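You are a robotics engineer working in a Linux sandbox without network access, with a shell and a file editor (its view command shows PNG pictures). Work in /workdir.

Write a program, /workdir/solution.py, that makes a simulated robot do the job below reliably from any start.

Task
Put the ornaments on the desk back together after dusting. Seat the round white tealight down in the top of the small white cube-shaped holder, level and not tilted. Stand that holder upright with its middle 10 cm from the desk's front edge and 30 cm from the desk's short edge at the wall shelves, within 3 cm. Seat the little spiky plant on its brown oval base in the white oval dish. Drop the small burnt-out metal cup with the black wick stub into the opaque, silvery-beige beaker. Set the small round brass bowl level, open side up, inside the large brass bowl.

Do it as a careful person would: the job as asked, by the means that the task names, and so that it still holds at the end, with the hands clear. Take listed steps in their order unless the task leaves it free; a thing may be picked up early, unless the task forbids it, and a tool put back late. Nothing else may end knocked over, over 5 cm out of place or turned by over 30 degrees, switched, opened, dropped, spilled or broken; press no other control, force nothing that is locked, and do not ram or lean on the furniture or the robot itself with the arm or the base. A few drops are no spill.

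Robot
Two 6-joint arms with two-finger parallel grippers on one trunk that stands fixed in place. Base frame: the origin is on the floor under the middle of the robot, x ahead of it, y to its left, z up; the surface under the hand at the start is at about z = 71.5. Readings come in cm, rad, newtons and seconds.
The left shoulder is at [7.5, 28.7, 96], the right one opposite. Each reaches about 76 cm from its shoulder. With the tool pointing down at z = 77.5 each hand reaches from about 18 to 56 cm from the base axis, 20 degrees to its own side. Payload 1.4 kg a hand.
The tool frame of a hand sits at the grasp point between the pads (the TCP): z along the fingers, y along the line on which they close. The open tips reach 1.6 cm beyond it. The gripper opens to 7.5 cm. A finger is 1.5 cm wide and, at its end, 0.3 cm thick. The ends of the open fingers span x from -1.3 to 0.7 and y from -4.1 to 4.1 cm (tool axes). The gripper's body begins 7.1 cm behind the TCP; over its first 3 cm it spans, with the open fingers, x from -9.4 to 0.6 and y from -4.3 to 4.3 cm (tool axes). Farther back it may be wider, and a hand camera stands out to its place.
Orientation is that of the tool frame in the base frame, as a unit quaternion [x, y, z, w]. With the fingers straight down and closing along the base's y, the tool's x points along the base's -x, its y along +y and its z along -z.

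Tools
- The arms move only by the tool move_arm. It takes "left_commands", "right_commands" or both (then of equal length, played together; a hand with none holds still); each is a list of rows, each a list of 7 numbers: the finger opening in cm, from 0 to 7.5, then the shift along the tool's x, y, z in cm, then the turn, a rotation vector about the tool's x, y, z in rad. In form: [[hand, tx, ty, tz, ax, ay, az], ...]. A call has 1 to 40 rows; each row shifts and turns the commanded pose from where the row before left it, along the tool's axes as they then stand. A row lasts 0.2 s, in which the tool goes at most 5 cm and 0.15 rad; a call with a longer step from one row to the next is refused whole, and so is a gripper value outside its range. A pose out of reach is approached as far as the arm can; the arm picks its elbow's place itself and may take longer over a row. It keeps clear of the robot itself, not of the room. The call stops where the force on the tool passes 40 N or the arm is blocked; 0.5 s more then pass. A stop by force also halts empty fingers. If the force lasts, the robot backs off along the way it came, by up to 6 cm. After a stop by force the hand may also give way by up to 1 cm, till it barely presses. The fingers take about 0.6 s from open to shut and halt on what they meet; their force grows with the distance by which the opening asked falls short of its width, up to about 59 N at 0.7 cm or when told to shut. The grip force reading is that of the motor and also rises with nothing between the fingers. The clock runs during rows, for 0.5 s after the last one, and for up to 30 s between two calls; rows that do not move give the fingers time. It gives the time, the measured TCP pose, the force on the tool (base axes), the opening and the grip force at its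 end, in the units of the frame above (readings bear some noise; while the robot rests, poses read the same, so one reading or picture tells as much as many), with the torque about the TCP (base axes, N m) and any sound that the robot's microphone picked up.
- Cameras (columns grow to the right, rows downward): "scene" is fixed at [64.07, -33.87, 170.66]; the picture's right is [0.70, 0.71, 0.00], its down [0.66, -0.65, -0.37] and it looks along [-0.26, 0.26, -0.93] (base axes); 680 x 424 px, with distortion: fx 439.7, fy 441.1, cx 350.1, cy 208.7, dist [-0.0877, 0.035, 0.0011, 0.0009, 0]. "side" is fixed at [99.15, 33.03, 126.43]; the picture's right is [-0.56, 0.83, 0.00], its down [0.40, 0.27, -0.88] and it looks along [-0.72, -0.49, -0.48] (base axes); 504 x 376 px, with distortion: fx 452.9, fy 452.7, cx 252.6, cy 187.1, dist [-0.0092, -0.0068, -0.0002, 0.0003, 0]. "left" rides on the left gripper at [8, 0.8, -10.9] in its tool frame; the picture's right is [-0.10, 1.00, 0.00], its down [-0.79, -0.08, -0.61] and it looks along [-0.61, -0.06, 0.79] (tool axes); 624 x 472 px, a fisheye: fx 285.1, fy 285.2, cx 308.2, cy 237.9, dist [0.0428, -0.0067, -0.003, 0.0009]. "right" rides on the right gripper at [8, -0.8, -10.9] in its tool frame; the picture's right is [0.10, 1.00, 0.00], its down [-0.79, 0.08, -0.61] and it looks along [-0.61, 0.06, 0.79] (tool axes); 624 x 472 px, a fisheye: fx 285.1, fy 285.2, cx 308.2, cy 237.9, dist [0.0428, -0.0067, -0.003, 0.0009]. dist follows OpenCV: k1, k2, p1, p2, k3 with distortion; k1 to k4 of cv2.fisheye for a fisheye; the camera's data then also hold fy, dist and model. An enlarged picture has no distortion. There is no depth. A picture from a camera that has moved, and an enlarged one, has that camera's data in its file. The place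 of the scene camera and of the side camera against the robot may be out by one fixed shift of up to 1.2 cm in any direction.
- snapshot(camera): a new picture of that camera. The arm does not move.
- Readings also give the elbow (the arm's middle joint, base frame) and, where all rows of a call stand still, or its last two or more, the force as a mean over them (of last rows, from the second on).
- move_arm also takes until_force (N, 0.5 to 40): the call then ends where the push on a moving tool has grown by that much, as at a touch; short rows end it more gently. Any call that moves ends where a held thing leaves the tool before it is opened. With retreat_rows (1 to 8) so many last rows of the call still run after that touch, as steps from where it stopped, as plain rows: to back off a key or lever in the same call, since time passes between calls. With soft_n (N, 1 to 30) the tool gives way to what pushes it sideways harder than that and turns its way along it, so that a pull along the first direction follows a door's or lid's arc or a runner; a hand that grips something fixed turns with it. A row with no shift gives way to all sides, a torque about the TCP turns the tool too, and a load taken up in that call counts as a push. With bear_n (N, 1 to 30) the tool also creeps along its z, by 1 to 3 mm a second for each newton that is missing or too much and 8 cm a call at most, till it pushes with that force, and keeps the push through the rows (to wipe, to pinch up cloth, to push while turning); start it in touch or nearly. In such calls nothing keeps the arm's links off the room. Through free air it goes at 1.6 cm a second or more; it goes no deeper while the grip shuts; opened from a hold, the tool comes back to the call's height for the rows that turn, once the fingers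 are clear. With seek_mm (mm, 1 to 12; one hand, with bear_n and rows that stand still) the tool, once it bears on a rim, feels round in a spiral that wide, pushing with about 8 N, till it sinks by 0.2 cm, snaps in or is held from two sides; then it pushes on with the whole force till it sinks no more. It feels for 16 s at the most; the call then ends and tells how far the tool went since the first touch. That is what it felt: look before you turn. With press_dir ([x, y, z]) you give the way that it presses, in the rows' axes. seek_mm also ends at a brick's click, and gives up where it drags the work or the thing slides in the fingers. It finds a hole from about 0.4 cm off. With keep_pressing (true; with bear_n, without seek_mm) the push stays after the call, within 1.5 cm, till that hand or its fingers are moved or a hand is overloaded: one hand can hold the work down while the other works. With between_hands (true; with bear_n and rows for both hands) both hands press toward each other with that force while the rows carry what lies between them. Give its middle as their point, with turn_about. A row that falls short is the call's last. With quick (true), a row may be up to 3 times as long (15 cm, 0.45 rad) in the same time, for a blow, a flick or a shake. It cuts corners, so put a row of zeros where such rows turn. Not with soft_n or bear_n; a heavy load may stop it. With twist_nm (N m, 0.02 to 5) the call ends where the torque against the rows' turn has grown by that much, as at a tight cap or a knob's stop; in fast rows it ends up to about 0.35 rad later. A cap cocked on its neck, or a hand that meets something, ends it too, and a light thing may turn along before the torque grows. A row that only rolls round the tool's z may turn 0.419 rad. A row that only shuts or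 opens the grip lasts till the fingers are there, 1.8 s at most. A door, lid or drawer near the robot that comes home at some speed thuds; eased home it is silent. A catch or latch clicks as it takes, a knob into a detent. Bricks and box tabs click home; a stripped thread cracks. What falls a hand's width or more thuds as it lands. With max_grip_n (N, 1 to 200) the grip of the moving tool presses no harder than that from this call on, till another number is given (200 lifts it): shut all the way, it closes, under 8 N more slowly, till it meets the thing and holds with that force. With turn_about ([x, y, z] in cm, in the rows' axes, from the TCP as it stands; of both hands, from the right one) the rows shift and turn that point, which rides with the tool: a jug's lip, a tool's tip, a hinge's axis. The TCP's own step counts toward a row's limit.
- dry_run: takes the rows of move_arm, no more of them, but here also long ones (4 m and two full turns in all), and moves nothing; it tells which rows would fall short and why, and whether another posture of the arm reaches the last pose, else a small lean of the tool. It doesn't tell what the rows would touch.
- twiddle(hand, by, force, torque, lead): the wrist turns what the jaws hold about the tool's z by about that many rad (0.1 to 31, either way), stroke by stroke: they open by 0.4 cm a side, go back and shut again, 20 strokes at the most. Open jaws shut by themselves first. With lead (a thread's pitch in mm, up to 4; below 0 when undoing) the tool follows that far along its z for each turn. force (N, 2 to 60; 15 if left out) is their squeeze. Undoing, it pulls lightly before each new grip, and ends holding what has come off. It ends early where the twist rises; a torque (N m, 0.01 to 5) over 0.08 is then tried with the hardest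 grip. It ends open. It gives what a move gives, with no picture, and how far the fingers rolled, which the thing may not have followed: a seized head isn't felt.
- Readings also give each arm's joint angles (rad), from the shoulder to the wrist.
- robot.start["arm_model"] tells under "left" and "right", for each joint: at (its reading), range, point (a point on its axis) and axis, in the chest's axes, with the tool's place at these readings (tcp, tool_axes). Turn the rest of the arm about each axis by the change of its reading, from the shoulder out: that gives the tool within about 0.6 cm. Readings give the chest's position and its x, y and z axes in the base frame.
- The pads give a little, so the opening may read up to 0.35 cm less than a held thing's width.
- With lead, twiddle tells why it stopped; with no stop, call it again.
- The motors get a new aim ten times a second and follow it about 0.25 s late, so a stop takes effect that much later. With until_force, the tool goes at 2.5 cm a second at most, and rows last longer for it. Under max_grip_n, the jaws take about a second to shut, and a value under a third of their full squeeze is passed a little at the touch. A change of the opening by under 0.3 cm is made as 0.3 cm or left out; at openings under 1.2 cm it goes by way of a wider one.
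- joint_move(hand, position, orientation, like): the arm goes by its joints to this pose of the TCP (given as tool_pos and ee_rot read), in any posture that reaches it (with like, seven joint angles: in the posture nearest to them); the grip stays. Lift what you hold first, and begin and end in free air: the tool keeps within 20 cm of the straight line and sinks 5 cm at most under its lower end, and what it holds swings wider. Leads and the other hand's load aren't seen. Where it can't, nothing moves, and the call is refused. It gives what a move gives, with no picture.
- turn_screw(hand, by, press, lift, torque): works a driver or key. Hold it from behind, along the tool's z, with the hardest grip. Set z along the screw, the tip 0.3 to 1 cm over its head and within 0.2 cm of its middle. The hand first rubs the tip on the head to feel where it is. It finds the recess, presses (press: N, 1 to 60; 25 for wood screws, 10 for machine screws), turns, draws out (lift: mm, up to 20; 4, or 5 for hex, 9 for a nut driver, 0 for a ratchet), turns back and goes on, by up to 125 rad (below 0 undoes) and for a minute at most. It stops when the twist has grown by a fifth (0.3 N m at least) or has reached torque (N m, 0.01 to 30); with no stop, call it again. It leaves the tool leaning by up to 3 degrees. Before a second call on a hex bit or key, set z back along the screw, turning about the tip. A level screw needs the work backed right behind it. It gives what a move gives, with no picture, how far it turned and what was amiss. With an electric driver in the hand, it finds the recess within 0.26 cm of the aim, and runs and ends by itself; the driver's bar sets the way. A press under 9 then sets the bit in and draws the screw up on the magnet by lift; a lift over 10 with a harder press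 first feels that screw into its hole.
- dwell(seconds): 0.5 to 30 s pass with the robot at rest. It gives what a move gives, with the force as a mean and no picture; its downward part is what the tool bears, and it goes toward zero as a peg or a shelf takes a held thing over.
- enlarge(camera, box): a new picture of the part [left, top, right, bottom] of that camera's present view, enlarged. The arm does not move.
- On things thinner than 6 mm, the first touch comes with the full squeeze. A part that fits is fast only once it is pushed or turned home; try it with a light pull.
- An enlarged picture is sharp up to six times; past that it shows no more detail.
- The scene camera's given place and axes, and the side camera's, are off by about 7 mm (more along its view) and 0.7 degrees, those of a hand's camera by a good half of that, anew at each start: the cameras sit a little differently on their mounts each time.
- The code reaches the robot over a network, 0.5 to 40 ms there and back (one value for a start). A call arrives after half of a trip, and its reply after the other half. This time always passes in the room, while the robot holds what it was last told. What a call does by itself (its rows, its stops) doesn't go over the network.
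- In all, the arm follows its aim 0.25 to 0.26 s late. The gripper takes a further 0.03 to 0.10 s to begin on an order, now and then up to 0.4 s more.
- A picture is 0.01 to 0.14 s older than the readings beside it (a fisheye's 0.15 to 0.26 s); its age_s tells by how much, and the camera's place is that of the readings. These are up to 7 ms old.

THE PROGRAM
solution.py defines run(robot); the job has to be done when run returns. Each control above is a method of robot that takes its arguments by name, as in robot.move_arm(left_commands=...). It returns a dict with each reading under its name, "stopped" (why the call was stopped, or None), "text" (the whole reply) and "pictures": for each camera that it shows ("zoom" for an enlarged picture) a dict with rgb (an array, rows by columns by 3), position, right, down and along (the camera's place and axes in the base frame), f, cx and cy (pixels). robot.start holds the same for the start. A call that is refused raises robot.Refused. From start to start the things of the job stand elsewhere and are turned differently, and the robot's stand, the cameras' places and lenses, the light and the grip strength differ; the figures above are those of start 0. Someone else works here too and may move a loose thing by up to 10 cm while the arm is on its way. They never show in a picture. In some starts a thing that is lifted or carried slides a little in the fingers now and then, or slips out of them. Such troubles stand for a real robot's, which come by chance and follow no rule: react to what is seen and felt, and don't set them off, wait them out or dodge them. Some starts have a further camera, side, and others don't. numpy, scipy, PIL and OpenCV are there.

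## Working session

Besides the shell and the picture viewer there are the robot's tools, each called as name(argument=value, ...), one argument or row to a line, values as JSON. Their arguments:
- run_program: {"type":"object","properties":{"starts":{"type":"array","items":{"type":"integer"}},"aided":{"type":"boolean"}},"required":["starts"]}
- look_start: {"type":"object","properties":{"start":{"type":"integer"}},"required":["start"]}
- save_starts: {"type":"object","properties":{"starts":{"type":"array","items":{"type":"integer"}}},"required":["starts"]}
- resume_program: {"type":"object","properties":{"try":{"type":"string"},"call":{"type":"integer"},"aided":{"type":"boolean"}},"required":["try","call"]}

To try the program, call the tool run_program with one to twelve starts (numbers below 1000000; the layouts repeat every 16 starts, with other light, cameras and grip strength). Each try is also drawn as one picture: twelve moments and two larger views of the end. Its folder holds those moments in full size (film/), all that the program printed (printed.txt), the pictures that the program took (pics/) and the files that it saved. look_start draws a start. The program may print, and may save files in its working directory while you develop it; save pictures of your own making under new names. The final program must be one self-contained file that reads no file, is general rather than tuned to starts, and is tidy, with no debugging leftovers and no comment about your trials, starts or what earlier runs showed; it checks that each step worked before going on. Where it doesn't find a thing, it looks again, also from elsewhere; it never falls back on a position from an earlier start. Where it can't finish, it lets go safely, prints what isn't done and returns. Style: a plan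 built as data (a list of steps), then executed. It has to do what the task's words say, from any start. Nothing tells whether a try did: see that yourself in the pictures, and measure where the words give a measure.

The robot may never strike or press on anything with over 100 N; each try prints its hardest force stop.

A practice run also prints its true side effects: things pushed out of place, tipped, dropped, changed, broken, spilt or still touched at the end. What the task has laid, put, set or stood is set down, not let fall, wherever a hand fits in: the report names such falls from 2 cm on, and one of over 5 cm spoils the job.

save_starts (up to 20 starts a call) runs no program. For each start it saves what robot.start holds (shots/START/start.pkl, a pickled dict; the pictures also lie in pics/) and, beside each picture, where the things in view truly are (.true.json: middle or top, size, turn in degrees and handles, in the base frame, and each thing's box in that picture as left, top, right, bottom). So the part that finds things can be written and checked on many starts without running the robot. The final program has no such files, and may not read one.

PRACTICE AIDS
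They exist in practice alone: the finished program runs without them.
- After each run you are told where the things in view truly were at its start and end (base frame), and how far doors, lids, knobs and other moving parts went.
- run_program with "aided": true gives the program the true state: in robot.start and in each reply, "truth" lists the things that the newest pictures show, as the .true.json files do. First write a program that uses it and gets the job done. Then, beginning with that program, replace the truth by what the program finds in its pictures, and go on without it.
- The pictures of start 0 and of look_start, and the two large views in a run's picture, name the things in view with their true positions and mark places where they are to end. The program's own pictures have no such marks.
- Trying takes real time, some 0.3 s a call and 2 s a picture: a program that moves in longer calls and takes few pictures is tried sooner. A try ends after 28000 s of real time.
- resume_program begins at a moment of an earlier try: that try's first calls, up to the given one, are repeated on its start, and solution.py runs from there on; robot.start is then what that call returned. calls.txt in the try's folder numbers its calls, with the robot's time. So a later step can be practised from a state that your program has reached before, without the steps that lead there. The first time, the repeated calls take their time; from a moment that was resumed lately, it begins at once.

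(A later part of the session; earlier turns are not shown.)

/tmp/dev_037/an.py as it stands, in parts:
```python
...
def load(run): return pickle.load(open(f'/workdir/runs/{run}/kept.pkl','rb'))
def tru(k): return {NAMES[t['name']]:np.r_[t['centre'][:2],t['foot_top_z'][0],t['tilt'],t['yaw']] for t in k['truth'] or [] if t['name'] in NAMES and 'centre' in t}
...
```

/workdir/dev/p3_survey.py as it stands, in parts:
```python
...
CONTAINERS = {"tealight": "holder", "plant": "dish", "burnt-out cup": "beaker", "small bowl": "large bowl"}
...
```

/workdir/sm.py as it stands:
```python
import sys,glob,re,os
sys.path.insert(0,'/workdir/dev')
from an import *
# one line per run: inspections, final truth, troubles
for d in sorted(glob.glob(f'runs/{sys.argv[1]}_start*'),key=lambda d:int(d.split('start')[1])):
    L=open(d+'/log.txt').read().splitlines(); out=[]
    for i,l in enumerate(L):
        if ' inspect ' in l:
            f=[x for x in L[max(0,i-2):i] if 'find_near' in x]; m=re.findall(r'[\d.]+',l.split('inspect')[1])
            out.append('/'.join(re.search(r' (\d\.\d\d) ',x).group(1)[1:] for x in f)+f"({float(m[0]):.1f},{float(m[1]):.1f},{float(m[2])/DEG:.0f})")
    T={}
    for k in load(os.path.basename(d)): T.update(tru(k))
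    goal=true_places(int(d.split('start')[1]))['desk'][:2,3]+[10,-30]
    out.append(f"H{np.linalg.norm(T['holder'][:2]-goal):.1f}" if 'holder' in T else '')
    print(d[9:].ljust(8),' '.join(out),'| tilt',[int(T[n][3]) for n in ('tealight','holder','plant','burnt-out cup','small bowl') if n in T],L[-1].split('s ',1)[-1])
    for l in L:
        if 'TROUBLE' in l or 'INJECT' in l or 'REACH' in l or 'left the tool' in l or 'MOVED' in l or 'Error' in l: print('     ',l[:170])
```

```bash
cd /workdir && cat /tmp/o2.txt | tail -5; python sm.py 044 | cut -c1-220 | head -40; grep -B14 -A8 "held thing left" runs/044_start123/log.txt | cut -c1-200 | head -50; cat > dev/t52.py <<'EOF'
from an import *
run=sys.argv[1]; name=sys.argv[2]; lo,hi=int(sys.argv[3]),int(sys.argv[4])
for k in load(run):
    if lo<=k['n']<=hi: print(k['n'],k['tag'],tru(k).get(name),tru(k).get(CONTAINERS.get(name)),'est',k['places'][name][:3,3] if name in k['places'] else None, k['arm'] and (k['arm']['tool'][:3,3],k['arm']['gap']))
EOF
python dev/t52.py 044_start123 tealight 20 75 | cut -c1-200
```

```text
6 burnt-out cup moved beaker [35.34 -9.52] 8.0 room: burnt-out cup False
Counter({'direct': 143, 'FAIL': 1}) 57.16150903701782
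start113 .97(0.0,0.2,3) .67/.96(0.3,0.0,0) .69(0.4,0.1,2) .96(0.1,0.2,1) .97(0.5,0.1,1) H0.2 | tilt [0, 0, 0, 0, 0] real 1113.29 cpu 134.01
start121 .99(0.1,0.3,2) .75/.00(0.3,0.0,0) .57(0.3,0.3,4) .98(0.2,0.1,1) .98(0.7,0.1,4) H0.1 | tilt [0, 0, 0, 0, 0] real 1094.41 cpu 131.67
start122 .00(0.1,0.2,1) .70/.96(0.4,0.0,0) .67(0.3,0.2,1) .99(0.1,0.1,1) .99(0.6,0.0,2) H0.1 | tilt [0, 0, 0, 0, 0] real 1078.68 cpu 129.19
start123 .82(0.2,0.0,0) .81(0.1,0.3,3) .97(0.2,0.1,1) .99(0.6,0.0,1) H0.3 | tilt [90, 0, 0, 0, 0] real 1910.77 cpu 275.43
      #73 112s MOVED the hand stays 0.4 cm from its aim
         m75 l n=38 g=0.0 d=[-0.06  0.36 -0.58] pos=[39.1, -1.83, 83.98] F=[-6.3, 5.4, -1.6] gap=1.95 gf=0.1 stopped in row 25 (left hand): the held thing left the tool; the co
      #75 121s TROUBLE the left arm stopped on its way (stopped in row 25 (left hand): the held thing left the tool; the commanded pose is now the measured one)
      #155 266s TROUBLE the tealight is not found
         m157 r n=9 g=7.5 d=[ 0.82 -0.13 -5.44] pos=[51.42, -41.58, 98.49] F=[-7.6, 0.0, -2.8] gap=7.5 gf=0.2  REACH ['row 6 (row 6: joint 4 at its end (1 is at the shoulder); 
      #235 411s TROUBLE the tealight is not found
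         m237 r n=9 g=7.5 d=[ 0.83 -0.11 -5.43] pos=[51.45, -41.42, 98.32] F=[-6.2, 0.2, -1.9] gap=7.5 gf=0.1  REACH ['row 6 (row 6: joint 4 at its end (1 is at the shoulder); 
      #316 552s TROUBLE the tealight is not found
         m318 r n=9 g=7.5 d=[ 0.98 -0.15 -5.41] pos=[53.97, -42.31, 97.61] F=[2.4, 0.1, 0.2] gap=7.5 gf=0.0  REACH ['row 5 (row 5: joint 4 at its end (1 is at the shoulder); sh
      #325 563s TROUBLE the tealight is still missing
      #365 638s TROUBLE the tealight is still missing
      #389 687s TROUBLE the plant hangs on end and has to be stood up on the desk
      #451 799s TROUBLE the tealight is still missing
      #498 879s TROUBLE the tealight is still missing
      #549 967s TROUBLE the tealight is still missing
start124 .99(0.3,0.1,4) .71/.00(0.1,0.0,0) .62(0.6,0.1,0) .82(0.1,0.2,1) .98(1.2,0.1,2) H0.1 | tilt [0, 0, 0, 0, 1] real 1266.87 cpu 161.98
      #132 232s TROUBLE the plant hangs on end and has to be stood up on the desk
start125 .99(0.2,0.3,6) .69/.93(0.2,0.0,0) .70(0.7,0.3,1) .94(0.2,0.2,1) .98(0.6,0.1,1) H0.1 | tilt [0, 0, 0, 0, 0] real 1109.44 cpu 131.68
start126 .94(0.1,0.2,1) .61/.94(0.5,0.0,0) .70(0.2,0.5,3) .97(0.1,0.1,1) .98(0.5,0.0,1) H0.4 | tilt [0, 0, 0, 0, 0] real 1071.24 cpu 130.17
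      #18 43s MOVED the tealight was moved
start127 .99(0.1,0.2,0) .81/.93(0.5,0.0,0) .77(0.8,0.2,4) .94(0.1,0.1,1) .99(0.6,0.1,1) H0.8 | tilt [0, 0, 0, 0, 0] real 1109.81 cpu 130.34
      #104 164s MOVED the plant was moved
start128 .91(0.1,0.2,1) .66/.95(0.4,0.0,0) .78(0.5,0.3,3) .95(0.1,0.1,1) .97(0.5,0.0,3) H0.4 | tilt [0, 0, 0, 0, 0] real 1157.09 cpu 144.61
      #81 126s TROUBLE the plant is not where it was
start129 .95(0.1,0.3,1) .65/.99(0.2,0.0,0) .77(0.3,0.2,6) .98(0.0,0.1,1) .98(0.6,0.1,1) H0.7 | tilt [0, 0, 0, 0, 0] real 1198.49 cpu 132.63
      #20 41s MOVED the tealight was moved
start130 .97(0.3,0.3,1) .67/.97(0.4,0.0,0) .62(0.2,0.2,2) .95(0.1,0.1,0) .98(0.9,0.0,3) H0.1 | tilt [0, 0, 0, 0, 0] real 1038.59 cpu 130.05
      #16 38s MOVED the holder was moved
start131 .97(0.1,0.3,1) .60/.96(0.2,0.0,0) .58(0.5,0.2,1) .98(0.2,0.0,1) .98(1.1,0.0,2) H0.1 | tilt [0, 0, 0, 0, 0] real 1229.69 cpu 136.33
      #154 278s MOVED the small bowl was moved
   m66 l n=4 g=0.0 d=[-0.02  0.21 -0.17] pos=[39.38, -1.75, 81.32] F=[-1.8, 2.2, 0.0] gap=3.67 gf=12.8   
   m67 l n=4 g=0.0 d=[ 0.03 -0.19  0.28] pos=[39.45, -1.77, 81.28] F=[0.2, -0.4, 1.1] gap=3.67 gf=12.6   
   m68 l n=4 g=0.0 d=[-0.01 -0.26  0.25] pos=[39.09, -1.35, 80.61] F=[0.6, -2.0, 0.4] gap=3.67 gf=12.5   
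#69 109s locate [0.84 0.84 0.84 0.84] {desk:0.91 small:0.91 beake:0.88 holde:0.76}
#70 109s load tealight [0.72 0.67] [0.1  0.02 2.59] yaw -120 tilt 179.2
#70 109s drift [-0.21  3.07 -0.22] [ 1.66 -0.3   2.06] tool [38.88  1.72 80.39]
#70 109s close_in 13 [ 0.35 -0.15  0.43] 3.90
   m71 l n=5 g=0.0 d=[-0.01  0.31 -0.43] pos=[39.29, -1.52, 80.79] F=[1.7, -2.7, 0.5] gap=3.67 gf=12.3   
#72 112s locate [0.85 0.86 0.85 0.85] {desk:0.89 small:0.92 beake:0.85 holde:0.78}
#73 112s load tealight [0.72 0.67] [0.21 0.03 2.7 ] yaw -120 tilt 176.9
#73 112s drift [-0.09  3.19 -0.27] [ 1.41 -0.36  2.28] tool [39.2   1.67 80.52]
#73 112s close_in 13 [-0.2  -0.25  0.31] 3.17
#73 112s MOVED the hand stays 0.4 cm from its aim
   m74 l n=7 g=0.0 d=[ 0.    0.01 -3.  ] pos=[39.04, -1.22, 83.03] F=[0.6, 0.2, -2.4] gap=3.67 gf=12.3   
   m75 l n=38 g=0.0 d=[-0.06  0.36 -0.58] pos=[39.1, -1.83, 83.98] F=[-6.3, 5.4, -1.6] gap=1.95 gf=0.1 stopped in row 25 (left hand): the held thing left the tool; the commanded pose is now the measur
#75 121s TROUBLE the left arm stopped on its way (stopped in row 25 (left hand): the held thing left the tool; the commanded pose is now the measured one)
   m76 l n=3 g=0.0 d=[0. 0. 0.] pos=[39.15, -1.83, 84.09] F=[-5.2, 3.3, -1.0] gap=0.0 gf=19.0   
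   m77 l n=1 g=5.0 d=[0. 0. 0.] pos=[39.15, -1.87, 84.1] F=[2.8, -2.7, 0.9] gap=4.94 gf=0.1   
   m78 l n=9 g=5.0 d=[-0.23  0.   -5.5 ] pos=[39.17, -1.71, 89.07] F=[-2.5, 2.5, -2.2] gap=4.94 gf=0.1   
   m79 l n=24 g=5.0 d=[ -2.81  54.3  -10.58] pos=[17.8, 52.0, 98.7] F=[1.1, -1.7, -1.1] gap=4.94 gf=0.1   
#84 131s survey large bowl 0.94 [ 62.67 -21.63  71.5 ] yaw -0 tilt 0.0
#84 131s survey small bowl 0.93 [ 42.24 -21.51  71.5 ] yaw -0 tilt 0.0
#84 131s survey dish 0.92 [55.13 22.24 71.5 ] yaw 89 tilt 0.0
#84 131s survey beaker 0.90 [50.   -1.52 71.5 ] yaw 0 tilt 0.0
20 look [37.7  6.6 71.5  0.  36. ] [39.4 -0.9 71.5  0.  63. ] est [37.73  9.21 71.5 ] (array([37.8 ,  9.17, 77.84]), 5.8)
24 look [37.7  6.6 71.5  0.  36. ] [39.4 -0.9 71.5  0.  63. ] est [37.7   9.16 71.5 ] (array([37.76,  9.19, 73.62]), 5.8)
27 look [37.6  6.6 71.5  0.  36. ] [39.4 -0.9 71.5  0.  63. ] est [37.59  9.21 71.5 ] (array([37.69,  9.29, 73.43]), 3.7)
29 look [36.9  7.1 73.3  2.  36. ] [39.4 -0.9 71.5  0.  63. ] est [36.83  9.65 73.53] (array([36.96,  9.71, 75.43]), 3.7)
32 look [  39.3   -0.5   80.4    1.  -165. ] [39.4 -0.9 71.5  0.  63. ] est [39.22  2.01 80.43] (array([39.05,  1.95, 82.6 ]), 3.67)
40 look [  39.4   -1.1   78.2    2.  -168. ] [39.4 -0.9 71.5  0.  63. ] est [39.22  1.42 78.42] (array([39.12,  1.42, 80.99]), 3.67)
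48 look [  39.3   -0.7   77.8    2.  -168. ] [39.4 -0.9 71.5  0.  63. ] est [39.07  1.75 77.99] (array([38.99,  1.73, 80.57]), 3.67)
54 look [  39.4   -0.8   78.     2.  -168. ] [39.4 -0.9 71.5  0.  63. ] est [39.3   1.69 78.08] (array([39.11,  1.62, 80.77]), 3.67)
62 look [  39.4   -1.1   78.1    4.  -168. ] [39.4 -0.9 71.5  0.  63. ] est [39.25  1.44 78.36] (array([39.17,  1.42, 81.06]), 3.67)
70 look [  39.1   -0.7   77.5    4.  -168. ] [39.4 -0.9 71.5  0.  63. ] est [38.85  1.69 77.8 ] (array([38.88,  1.72, 80.39]), 3.67)
73 look [  39.5   -0.7   77.8    1.  -168. ] [39.4 -0.9 71.5  0.  63. ] est [39.39  1.78 77.82] (array([39.2 ,  1.67, 80.52]), 3.67)
```

```bash
cd /workdir && awk '/m30 /,/m66 /' runs/044_start123/log.txt | grep -vE "locate|load" | cut -c1-150
```

```text
   m30 l n=11 g=0.0 d=[ 0.01  0.16 -6.  ] pos=[36.66, 6.95, 81.75] F=[-1.1, -0.3, -2.3] gap=3.7 gf=13.3   
   m31 l n=40 g=0.0 d=[-3.7  -3.02 -0.83] pos=[39.14, -1.26, 82.88] F=[3.4, -3.7, -1.0] gap=3.67 gf=13.2   
#32 65s drift [-0.09  3.21 -0.28] [ 1.39 -0.18  2.31] tool [39.05  1.95 82.6 ]
   m33 l n=5 g=0.0 d=[-0.18  0.33  1.79] pos=[39.07, -1.85, 82.02] F=[-2.8, 3.9, 0.4] gap=3.67 gf=12.2   
   m34 l n=4 g=0.0 d=[ 0.28 -0.1   0.92] pos=[39.39, -2.05, 81.48] F=[-0.4, -1.3, 0.6] gap=3.67 gf=12.6   
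   m35 l n=4 g=0.0 d=[ 0.15 -0.48  0.38] pos=[39.06, -1.4, 80.55] F=[0.7, -1.8, 0.6] gap=3.67 gf=12.3   
   m36 l n=4 g=0.0 d=[-0.02  0.27 -0.54] pos=[39.06, -1.37, 80.78] F=[-3.7, 2.5, 0.4] gap=3.67 gf=11.8   
   m37 l n=4 g=0.0 d=[-0.04  0.3  -0.31] pos=[39.43, -1.78, 81.49] F=[-3.9, 3.8, -0.3] gap=3.67 gf=12.4   
   m38 l n=4 g=0.0 d=[-0.06 -0.28  0.4 ] pos=[39.35, -1.72, 81.23] F=[0.8, -0.4, 1.1] gap=3.67 gf=13.2   
#40 75s drift [-0.23  3.14 -0.24] [ 1.49 -0.3   2.06] tool [39.12  1.42 80.99]
#40 75s close_in 13 [-0.03  0.17 -0.17] 1.49
   m41 l n=4 g=0.0 d=[ 0.08 -0.15  0.16] pos=[39.2, -1.52, 80.91] F=[0.3, -1.0, 0.2] gap=3.67 gf=12.6   
   m42 l n=4 g=0.0 d=[ 0.07  0.11 -0.15] pos=[39.23, -1.49, 80.91] F=[-1.8, 0.1, 0.5] gap=3.67 gf=12.5   
   m43 l n=4 g=0.0 d=[ 0.03  0.12 -0.15] pos=[39.32, -1.41, 80.97] F=[-2.8, 2.6, -0.6] gap=3.67 gf=12.6   
   m44 l n=4 g=0.0 d=[-0.09  0.13 -0.09] pos=[39.47, -1.61, 81.26] F=[-2.2, 3.3, 0.2] gap=3.67 gf=12.5   
   m45 l n=4 g=0.0 d=[-0.08 -0.14  0.2 ] pos=[39.45, -1.66, 81.25] F=[0.7, -0.2, 0.9] gap=3.67 gf=12.1   
   m46 l n=4 g=0.0 d=[-0.03 -0.17  0.18] pos=[39.22, -1.39, 80.82] F=[1.3, -2.2, 0.0] gap=3.67 gf=12.6   
#48 84s drift [-0.23  3.12 -0.25] [ 1.48 -0.45  2.1 ] tool [38.99  1.73 80.57]
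#48 84s close_in 13 [ 0.12 -0.2   0.27] 1.31
   m49 l n=4 g=0.0 d=[-0.04  0.23 -0.26] pos=[39.25, -1.46, 80.95] F=[-2.7, 2.6, -1.2] gap=3.67 gf=13.0   
   m50 l n=4 g=0.0 d=[-0.02  0.15 -0.13] pos=[39.47, -1.75, 81.38] F=[-1.6, 2.7, 0.5] gap=3.67 gf=13.0   
   m51 l n=4 g=0.0 d=[-0.   -0.24  0.29] pos=[39.39, -1.69, 81.15] F=[1.6, -0.8, 0.8] gap=3.67 gf=12.4   
   m52 l n=4 g=0.0 d=[ 0.02 -0.13  0.06] pos=[39.27, -1.56, 81.0] F=[0.5, -1.7, -0.1] gap=3.67 gf=12.7   
#54 90s drift [-0.16  3.18 -0.23] [ 1.49 -0.3   2.05] tool [39.11  1.62 80.77]
#54 90s close_in 13 [-0.12 -0.12  0.07] 2.64
   m55 l n=4 g=0.0 d=[-0.05  0.05 -0.07] pos=[39.03, -1.53, 81.06] F=[-4.2, 3.7, -0.1] gap=3.67 gf=12.6   
   m56 l n=4 g=0.0 d=[ 0.12  0.22 -0.02] pos=[39.33, -1.82, 81.19] F=[-3.7, 3.3, 0.0] gap=3.67 gf=13.2   
   m57 l n=4 g=0.0 d=[ 0.07 -0.21  0.11] pos=[39.42, -1.73, 81.16] F=[0.3, -1.5, 1.9] gap=3.67 gf=12.5   
   m58 l n=4 g=0.0 d=[-0.06 -0.19  0.09] pos=[39.14, -1.42, 80.72] F=[1.7, -2.2, 0.1] gap=3.67 gf=12.6   
   m59 l n=4 g=0.0 d=[-0.06  0.25 -0.35] pos=[39.2, -1.5, 80.93] F=[-3.4, 3.3, -0.5] gap=3.67 gf=13.0   
   m60 l n=4 g=0.0 d=[-0.04  0.15 -0.14] pos=[39.33, -1.73, 81.25] F=[-3.3, 2.7, -0.2] gap=3.67 gf=12.6   
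#62 100s drift [-0.16  3.15 -0.19] [ 1.57 -0.38  2.02] tool [39.17  1.42 81.06]
#62 100s close_in 13 [-0.05  0.14 -0.22] 0.46
   m63 l n=4 g=0.0 d=[ 0.06 -0.14  0.21] pos=[39.36, -1.73, 81.22] F=[1.0, -1.7, 0.7] gap=3.67 gf=12.4   
   m64 l n=4 g=0.0 d=[ 0.03 -0.16  0.18] pos=[39.22, -1.47, 80.85] F=[1.4, -1.4, -0.8] gap=3.67 gf=12.2   
   m65 l n=4 g=0.0 d=[-0.04  0.14 -0.18] pos=[39.17, -1.43, 80.86] F=[-2.5, 1.4, -0.3] gap=3.67 gf=12.5   
   m66 l n=4 g=0.0 d=[-0.02  0.21 -0.17] pos=[39.38, -1.75, 81.32] F=[-1.8, 2.2, 0.0] gap=3.67 gf=12.8   
```

```bash
cd /workdir && wc -l dev/p*.py && cat dev/p4_arm.py
```

```text
  309 dev/p1_geom.py
  276 dev/p2_vision.py
  242 dev/p3_survey.py
  307 dev/p4_arm.py
  227 dev/p5_map.py
  471 dev/p6_job.py
 1832 total
# ---------------------------------------------------------------- reach and room

SIDES = {"left": 1, "right": -1}
SHOULDER = np.array([6.0, 30.0, 96.0])            # of the left arm, on its first axis
WRIST = np.array([-4.3, 0.0, -16.7])              # where the last two axes cross, in the tool frame
UPPER_ARM, FOREARM, WRIST_LINK = 26.4, 25.2, 7.38
TRUNK = np.array([16.3, 45.0, 93.0])              # the far corner of the space that the robot keeps its hands out of
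CLUTTER = ((30.5, 7.5), (40.0, 13.0), (50.0, 25.0))   # behind this depth, other things stand this high
PRESSING = 8.0                                    # in N; less may be the friction of the joints
ABOVE_ALL = DESK_Z + 15                           # a hand at this height clears the things wherever they stand
OUT_OF_REACH = "out of reach"


def leaning(tilt=0.0, lean=0.0):
    """Fingers down, tilted ahead within the plane of the pads and leant to the left."""
    return turn([lean, 0, 0]) @ turn([0, -tilt, 0]) @ np.diag([-1.0, 1.0, -1.0])


def from_shoulder(side, tools):
    return tools[..., :3, 3] + tools[..., :3, :3] @ WRIST - SHOULDER * [1, SIDES[side], 1]


def off_trunk(tools):
    return (abs(carry(tools, HAND_CORNERS)) - TRUNK).max(-1).min(-1)


def reach_margin(side, tools):
    """How far the joints stay from their limits, and the hand from the trunk; negative out of reach."""
    wrist, along = from_shoulder(side, tools), tools[..., :3, 2]
    out = unit(wrist * [1, 1, 0])
    pitch = np.arctan2((along * out).sum(-1), -along[..., 2])
    ahead = length(wrist[..., :2]) - 2.0 - WRIST_LINK * np.sin(pitch)
    height = wrist[..., 2] + WRIST_LINK * np.cos(pitch)
    span = np.hypot(ahead, height)
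    bend = np.arccos(np.clip((span ** 2 - UPPER_ARM ** 2 - FOREARM ** 2) / (2 * UPPER_ARM * FOREARM), -1, 1))
    shoulder = np.arctan2(ahead, height) - np.arctan2(FOREARM * np.sin(bend), UPPER_ARM + FOREARM * np.cos(bend))
    wrist_pitch = np.pi - pitch - shoulder - bend - 0.24
    lean_axis = out * np.cos(pitch)[..., None] + UP * np.sin(pitch)[..., None]
    roll = np.arccos(np.clip(-(tools[..., :3, 0] * lean_axis).sum(-1), -1, 1))
    return np.min([(UPPER_ARM + FOREARM - 1 - span) / 15, 2.7 - bend, 1.536 - abs(wrist_pitch), 2.06 - roll,
                   off_trunk(tools) / 15], 0)


def heading(side, tool):
    """The tool's yaw, counted from the arm's plane so that it turns the way the wrist can."""
    x, y, _ = from_shoulder(side, tool)
    plane = np.arctan2(y, x)
    return plane + wrap(np.arctan2(-tool[0, 1], tool[1, 1]) - plane)


def drawn_in(side, tool, most):
    """A tool pose brought nearer to the shoulder, where the wrist has more play."""
    out = from_shoulder(side, tool) * [1, 1, 0]
    return shifted(tool, -np.clip(length(out) - 26, 0, most) * unit(out))


def difference(a, b):
    return length(b[:3, 3] - a[:3, 3]), length(turn_vector(a[:3, :3].T @ b[:3, :3]))


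def between(side, start, goal, step):
    """Tool poses along a straight line, at most step cm apart."""
    first, last = heading(side, start), heading(side, goal)
    bare = turn(-first * UP) @ start[:3, :3]
    rest = turn_vector(turn(-last * UP) @ goal[:3, :3] @ bare.T)
    count = int(max(difference(start, goal)[0] / step, (abs(last - first) + length(rest)) / min(0.12, 0.06 * step))) + 1
    share = np.arange(1, count + 1)[:, None] / count
    return pose(start[:3, 3] + share * (goal[:3, 3] - start[:3, 3]),
                turn((first + share * (last - first)) * UP) @ turn(share * rest) @ bare)


def way_out(tools):
    """The upward direction within the plane of the pads."""
    closing = tools[..., :3, 1]
    return unit(UP - closing * closing[..., 2:])


def pinch(tool):
    """The frame between the pads, with y along the closing line and z along the way out."""
    closing, up = tool[:3, 1], way_out(tool)
    return pose(carry(tool, UP), np.c_[np.cross(closing, up), closing, up])


def clearance(points, places, factors=None):
    """The least distance of each set of points from the desk and what is on it.

    The distance from a thing named in factors counts that many times; only their hollows are open.
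    """
    factors = factors or {}
    gaps = (points[..., 2] - DESK_Z) * factors.get("desk", 1)
    depth = carry(inverse(places["desk"]), points)[..., 0] if "desk" in places else np.zeros(gaps.shape)
    for name, placed in places.items():
        if name != "desk":
            shape, own = SHAPES[name], carry(inverse(placed), points)
            near = length(own[..., :2]) < shape.radius + 8
            gaps[near] = np.minimum(gaps[near], shape.distance(own[near], name not in factors) * factors.get(name, 1))
            depth[length(own[..., :2]) < shape.radius] = 0
    for begins, height in CLUTTER:
        gaps = np.minimum(gaps, np.maximum(begins - depth, points[..., 2] - DESK_Z - height) + 0.5)
    return gaps.min(-1)


# ---------------------------------------------------------------- an arm

class Arm:
    """One arm with its hand and camera. Its readings are corrected by what the camera sees."""

    def __init__(self, robot, side):
        self.robot, self.side = robot, side
        self.read(robot.start)
        self.opening = WIDE_OPEN
        self.offset, self.twist = np.zeros(3), np.eye(3)      # from the readings to the map
        self.checked_at = None                                # the reading at the last correction
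        self.mount = inverse(self.reading) @ Picture(robot.start["pictures"][side]).stated_pose
        self.stated_mount, self.seen_mounts = self.mount, []
        self.load = {}                                        # what it carries, in the tool frame

    def read(self, reply):
        rotation = Rotation.from_quat(reply[self.side + "_ee_rot"]).as_matrix()
        self.reading = pose(reply[self.side + "_tool_pos"], rotation)
        self.gap = reply[self.side + "_finger_gap"]
        self.presses = reply[self.side + "_force"][2] > PRESSING

    @property
    def tool(self):
        return pose(self.reading[:3, 3] + self.offset, self.twist @ self.reading[:3, :3])

    @property
    def park_pose(self):
        sign = SIDES[self.side]
        return standing(18, 52 * sign, 99, 60 * DEG * sign) @ pose(rotation=leaning())

    @property
    def parked(self):
        return difference(self.reading, self.park_pose)[0] < 6

    def correct(self, tool):
        self.offset = tool[:3, 3] - self.reading[:3, 3]
        self.twist = tool[:3, :3] @ self.reading[:3, :3].T
        self.checked_at = self.reading

    def doubt(self):
        """How far the hand may be from where it is believed to be."""
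        if self.checked_at is None:
            shift, angle = 1.5, 3 * DEG
        else:
            distance, turned = difference(self.checked_at, self.reading)
            way = min(1.0, distance / 30 + turned)
            shift, angle = 0.2 + 0.6 * way, (0.6 + 2.4 * way) * DEG
        return spread_of(shift, min(shift, 1.0), angle, angle)

    def margin(self, tools):
        """The reach margin at tool poses of the map."""
        return reach_margin(self.side, pose(tools[..., :3, 3] - self.offset, self.twist.T @ tools[..., :3, :3]))

    def points(self):
        """Points of the hand and its load, in the tool frame."""
        loads = [carry(placed, SHAPES[name].points) for name, placed in self.load.items()]
        return np.vstack([hand_points(self.gap)] + loads)

    def send(self, rows, **options):
        """Play rows of six numbers; tells why the arm stopped early, if it did."""
        for first in range(0, len(rows), 40):
            commands = [[float(self.opening), *map(float, row)] for row in rows[first:first + 40]]
            reply = self.robot.move_arm(**{self.side + "_commands": commands}, **options)
            self.read(reply)
            if reply["stopped"]:
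                return reply["stopped"]
            if OUT_OF_REACH in reply["text"]:
                self.read(self.robot.dwell(seconds=0.6))
                return OUT_OF_REACH
        return None

    def grip(self, opening, **options):
        self.opening = opening
        self.send(np.zeros((1, 6)), **options)

    def follow(self, corners, step, **options):
        """Go through tool poses on straight lines, pausing at each, and let the arm settle."""
        rows, here = [], self.tool
        for corner in corners:
            for there in between(self.side, here, corner, step):
                change = inverse(here) @ there
                rows.append(np.r_[change[:3, 3], turn_vector(change[:3, :3])])
                here = there
            rows.append(np.zeros(6))
        return self.send(rows + [np.zeros(6)] * 2, **options)

    def error(self, goal):
        """The shift that the load's foot, or else the TCP, lacks to a tool pose, and the angle."""
        point = next(iter(self.load.values()), np.eye(4))[:3, 3]
        return carry(goal, point) - carry(self.tool, point), difference(self.tool, goal)[1]

    def is_at(self, goal, level, height, angle=3.5 * DEG):
        shift, off = self.error(goal)
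        return length(shift[:2]) < level and abs(shift[2]) < height and off < angle

    def move(self, goal, level, height, stride, most_force):
        """Go to a pose nearby, adding to the command until the soft joints have followed.

        The hand goes down by at most stride at a time, so that it is set right on the way.
        """
        for _ in range(6 + int(length(self.error(goal)[0]) / stride)):
            if self.presses or self.is_at(goal, level, height, 2.5 * DEG):
                break
            shift, angle = self.error(goal)
            left = shift * max(0, 1 - stride / max(-shift[2], 1e-6))
            aim = shifted(goal, -left) if angle > 2 * DEG else shifted(self.tool, shift - left)
            guard = {"until_force": most_force} if shift[2] < -0.3 else {}
            stopped = self.follow([aim], 1.0, **guard)
            if stopped:
                return stopped
        return None

    def ease(self):
        """Draw the command up until the hand presses no longer; tells whether it did press."""
        pressed = self.presses
        for _ in range(6):
            if self.presses:
                self.follow([shifted(self.tool, 0.8 * UP)], 1.0)
        return pressed

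    def route(self, goal, places, reserve):
        """The corners of a way to a pose that keeps clear of everything and in reach; a load is carried low."""
        start, points, others = self.tool, self.points(), without(places, self.load)
        away = np.array([max(0, 0.5 - off_trunk(self.reading)), 0, 0])
        lowest = min(start[2, 3], goal[2, 3]) if self.load else ABOVE_ALL
        best, found = -np.inf, None
        for inward, lift in product((0, 4, 8, 15), np.arange(0, 20, 1.5)):
            detour = 0.1 * (inward + lift)
            if best > -detour:
                continue
            up, over = (shifted(end, UP * max(0, lowest + lift - end[2, 3])) for end in (start, goal))
            corners = [shifted(up, away), *(drawn_in(self.side, end, inward) for end in (up, over) if inward), over, goal]
            legs = [between(self.side, a, b, 2.0) for a, b in zip([start] + corners, corners)]
            room = clearance(carry(np.vstack(legs[1:-1]), points), others).min() - (2.3 if self.load else 4.0)
            lack = np.minimum(self.margin(np.vstack(legs)) - reserve, 0)
            score = min(room, 0) + 20 * (lack.min() + lack.mean()) - detour
            if score > best:
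                best, found = score, corners
        return found

    def travel(self, goal, places):
        for reserve in (0.03, 0.1, 0.2):
            corners = self.route(goal, places, reserve)
            lifting, crossing = (0.8, 1.8) if self.load else (1.8, 3.5)
            stopped = self.follow(corners[:1], lifting) if corners[0][2, 3] > self.tool[2, 3] + 2 else None
            stopped = stopped or self.follow(corners, crossing)
            if not stopped or (stopped == OUT_OF_REACH and self.is_at(goal, 2.5, 2.5, 8 * DEG)):
                return
            if stopped != OUT_OF_REACH:
                break
        raise Trouble(f"the {self.side} arm stopped on its way ({stopped})")

    def park(self, places):
        if not self.parked:
            self.twist = np.eye(3)
            self.travel(shifted(self.park_pose, self.offset), places)

    def vantage(self, point, places):
        """The cost of the best tool pose from which the camera looks down on a point, and that pose."""
        *shift, yaw, tilt = np.random.default_rng(0).uniform([-24, -22, 16, -110, -15], [14, 22, 30, 110, 25], (6000, 5)).T
        tools = pose(np.transpose(shift) + [*point[:2], DESK_Z],
                     turn(np.outer(yaw * DEG, UP)) @ turn(np.outer(tilt * DEG, [0, -1, 0])) @ leaning())
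        cameras = tools @ self.mount
        seen = carry(inverse(cameras), [point])[:, 0]
        across, down = seen[:, :2].T / np.maximum(seen[:, 2], 1e-6)
        slant = np.arccos(unit(cameras[:, :3, 3] - point) @ UP)
        costs = (np.maximum(slant / DEG - 12, 0) / 5 + length(seen) / 12 + abs(across) + abs(down + 0.45)
                 + length(tools[:, :3, 3] - self.tool[:3, 3]) / 40 + length(tools[:, :3, 1] - self.tool[:3, 1]) / 2)
        able = (self.margin(tools) > 0.12) & (abs(across) < 0.7) & (abs(down + 0.5) < 0.3)
        for index in np.flatnonzero(able)[np.argsort(costs[able])][:60]:
            if clearance(carry(tools[index], hand_points(WIDE_OPEN)), places) > 4:
                return costs[index], tools[index]
        return np.inf, None

    def photograph(self, box=None):
        if box is None:
            return Picture(self.robot.snapshot(camera=self.side)["pictures"][self.side])
        return Picture(self.robot.enlarge(camera=self.side, box=box)["pictures"]["zoom"])

    def without_hand(self, picture):
        body = np.r_[BODY_POINTS * [1, 1.3, 1], [[0, -3, -16], [0, 3, -16]]]
        for points in (finger_points(self.gap, -1), finger_points(self.gap, 1), body):
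            picture.cover(carry(inverse(self.mount), points))
        return picture

    def measure_mount(self, picture):
        """Find from the open fingers where the camera really sits on the hand."""
        freedom = spread_of(0.4, 0.5, 0.4 * DEG, 0.4 * DEG)
        fingers, backed, _ = View([picture], self.stated_mount).refined("fingers", {"fingers": np.eye(4)}, freedom, 1)
        self.seen_mounts.append((backed, inverse(fingers) @ self.stated_mount))
        backed, mount = max(self.seen_mounts, key=lambda seen: seen[0])
        if backed > 0.6:
            self.mount = mount

    def view(self):
        picture = self.photograph()
        if self.gap > WIDE_OPEN - 0.1:
            self.measure_mount(picture)
        return View([self.without_hand(picture)], self.tool @ self.mount)

    def enlarge(self, view, point, half=105):
        whole = view.pictures[0]
        height, width = whole.free.shape
        column, row = np.clip(view.pixels(whole, point), half, [width - half, height - half]).astype(int).tolist()
        view.add(self.without_hand(self.photograph([column - half, row - half, column + half, row + half])))
```

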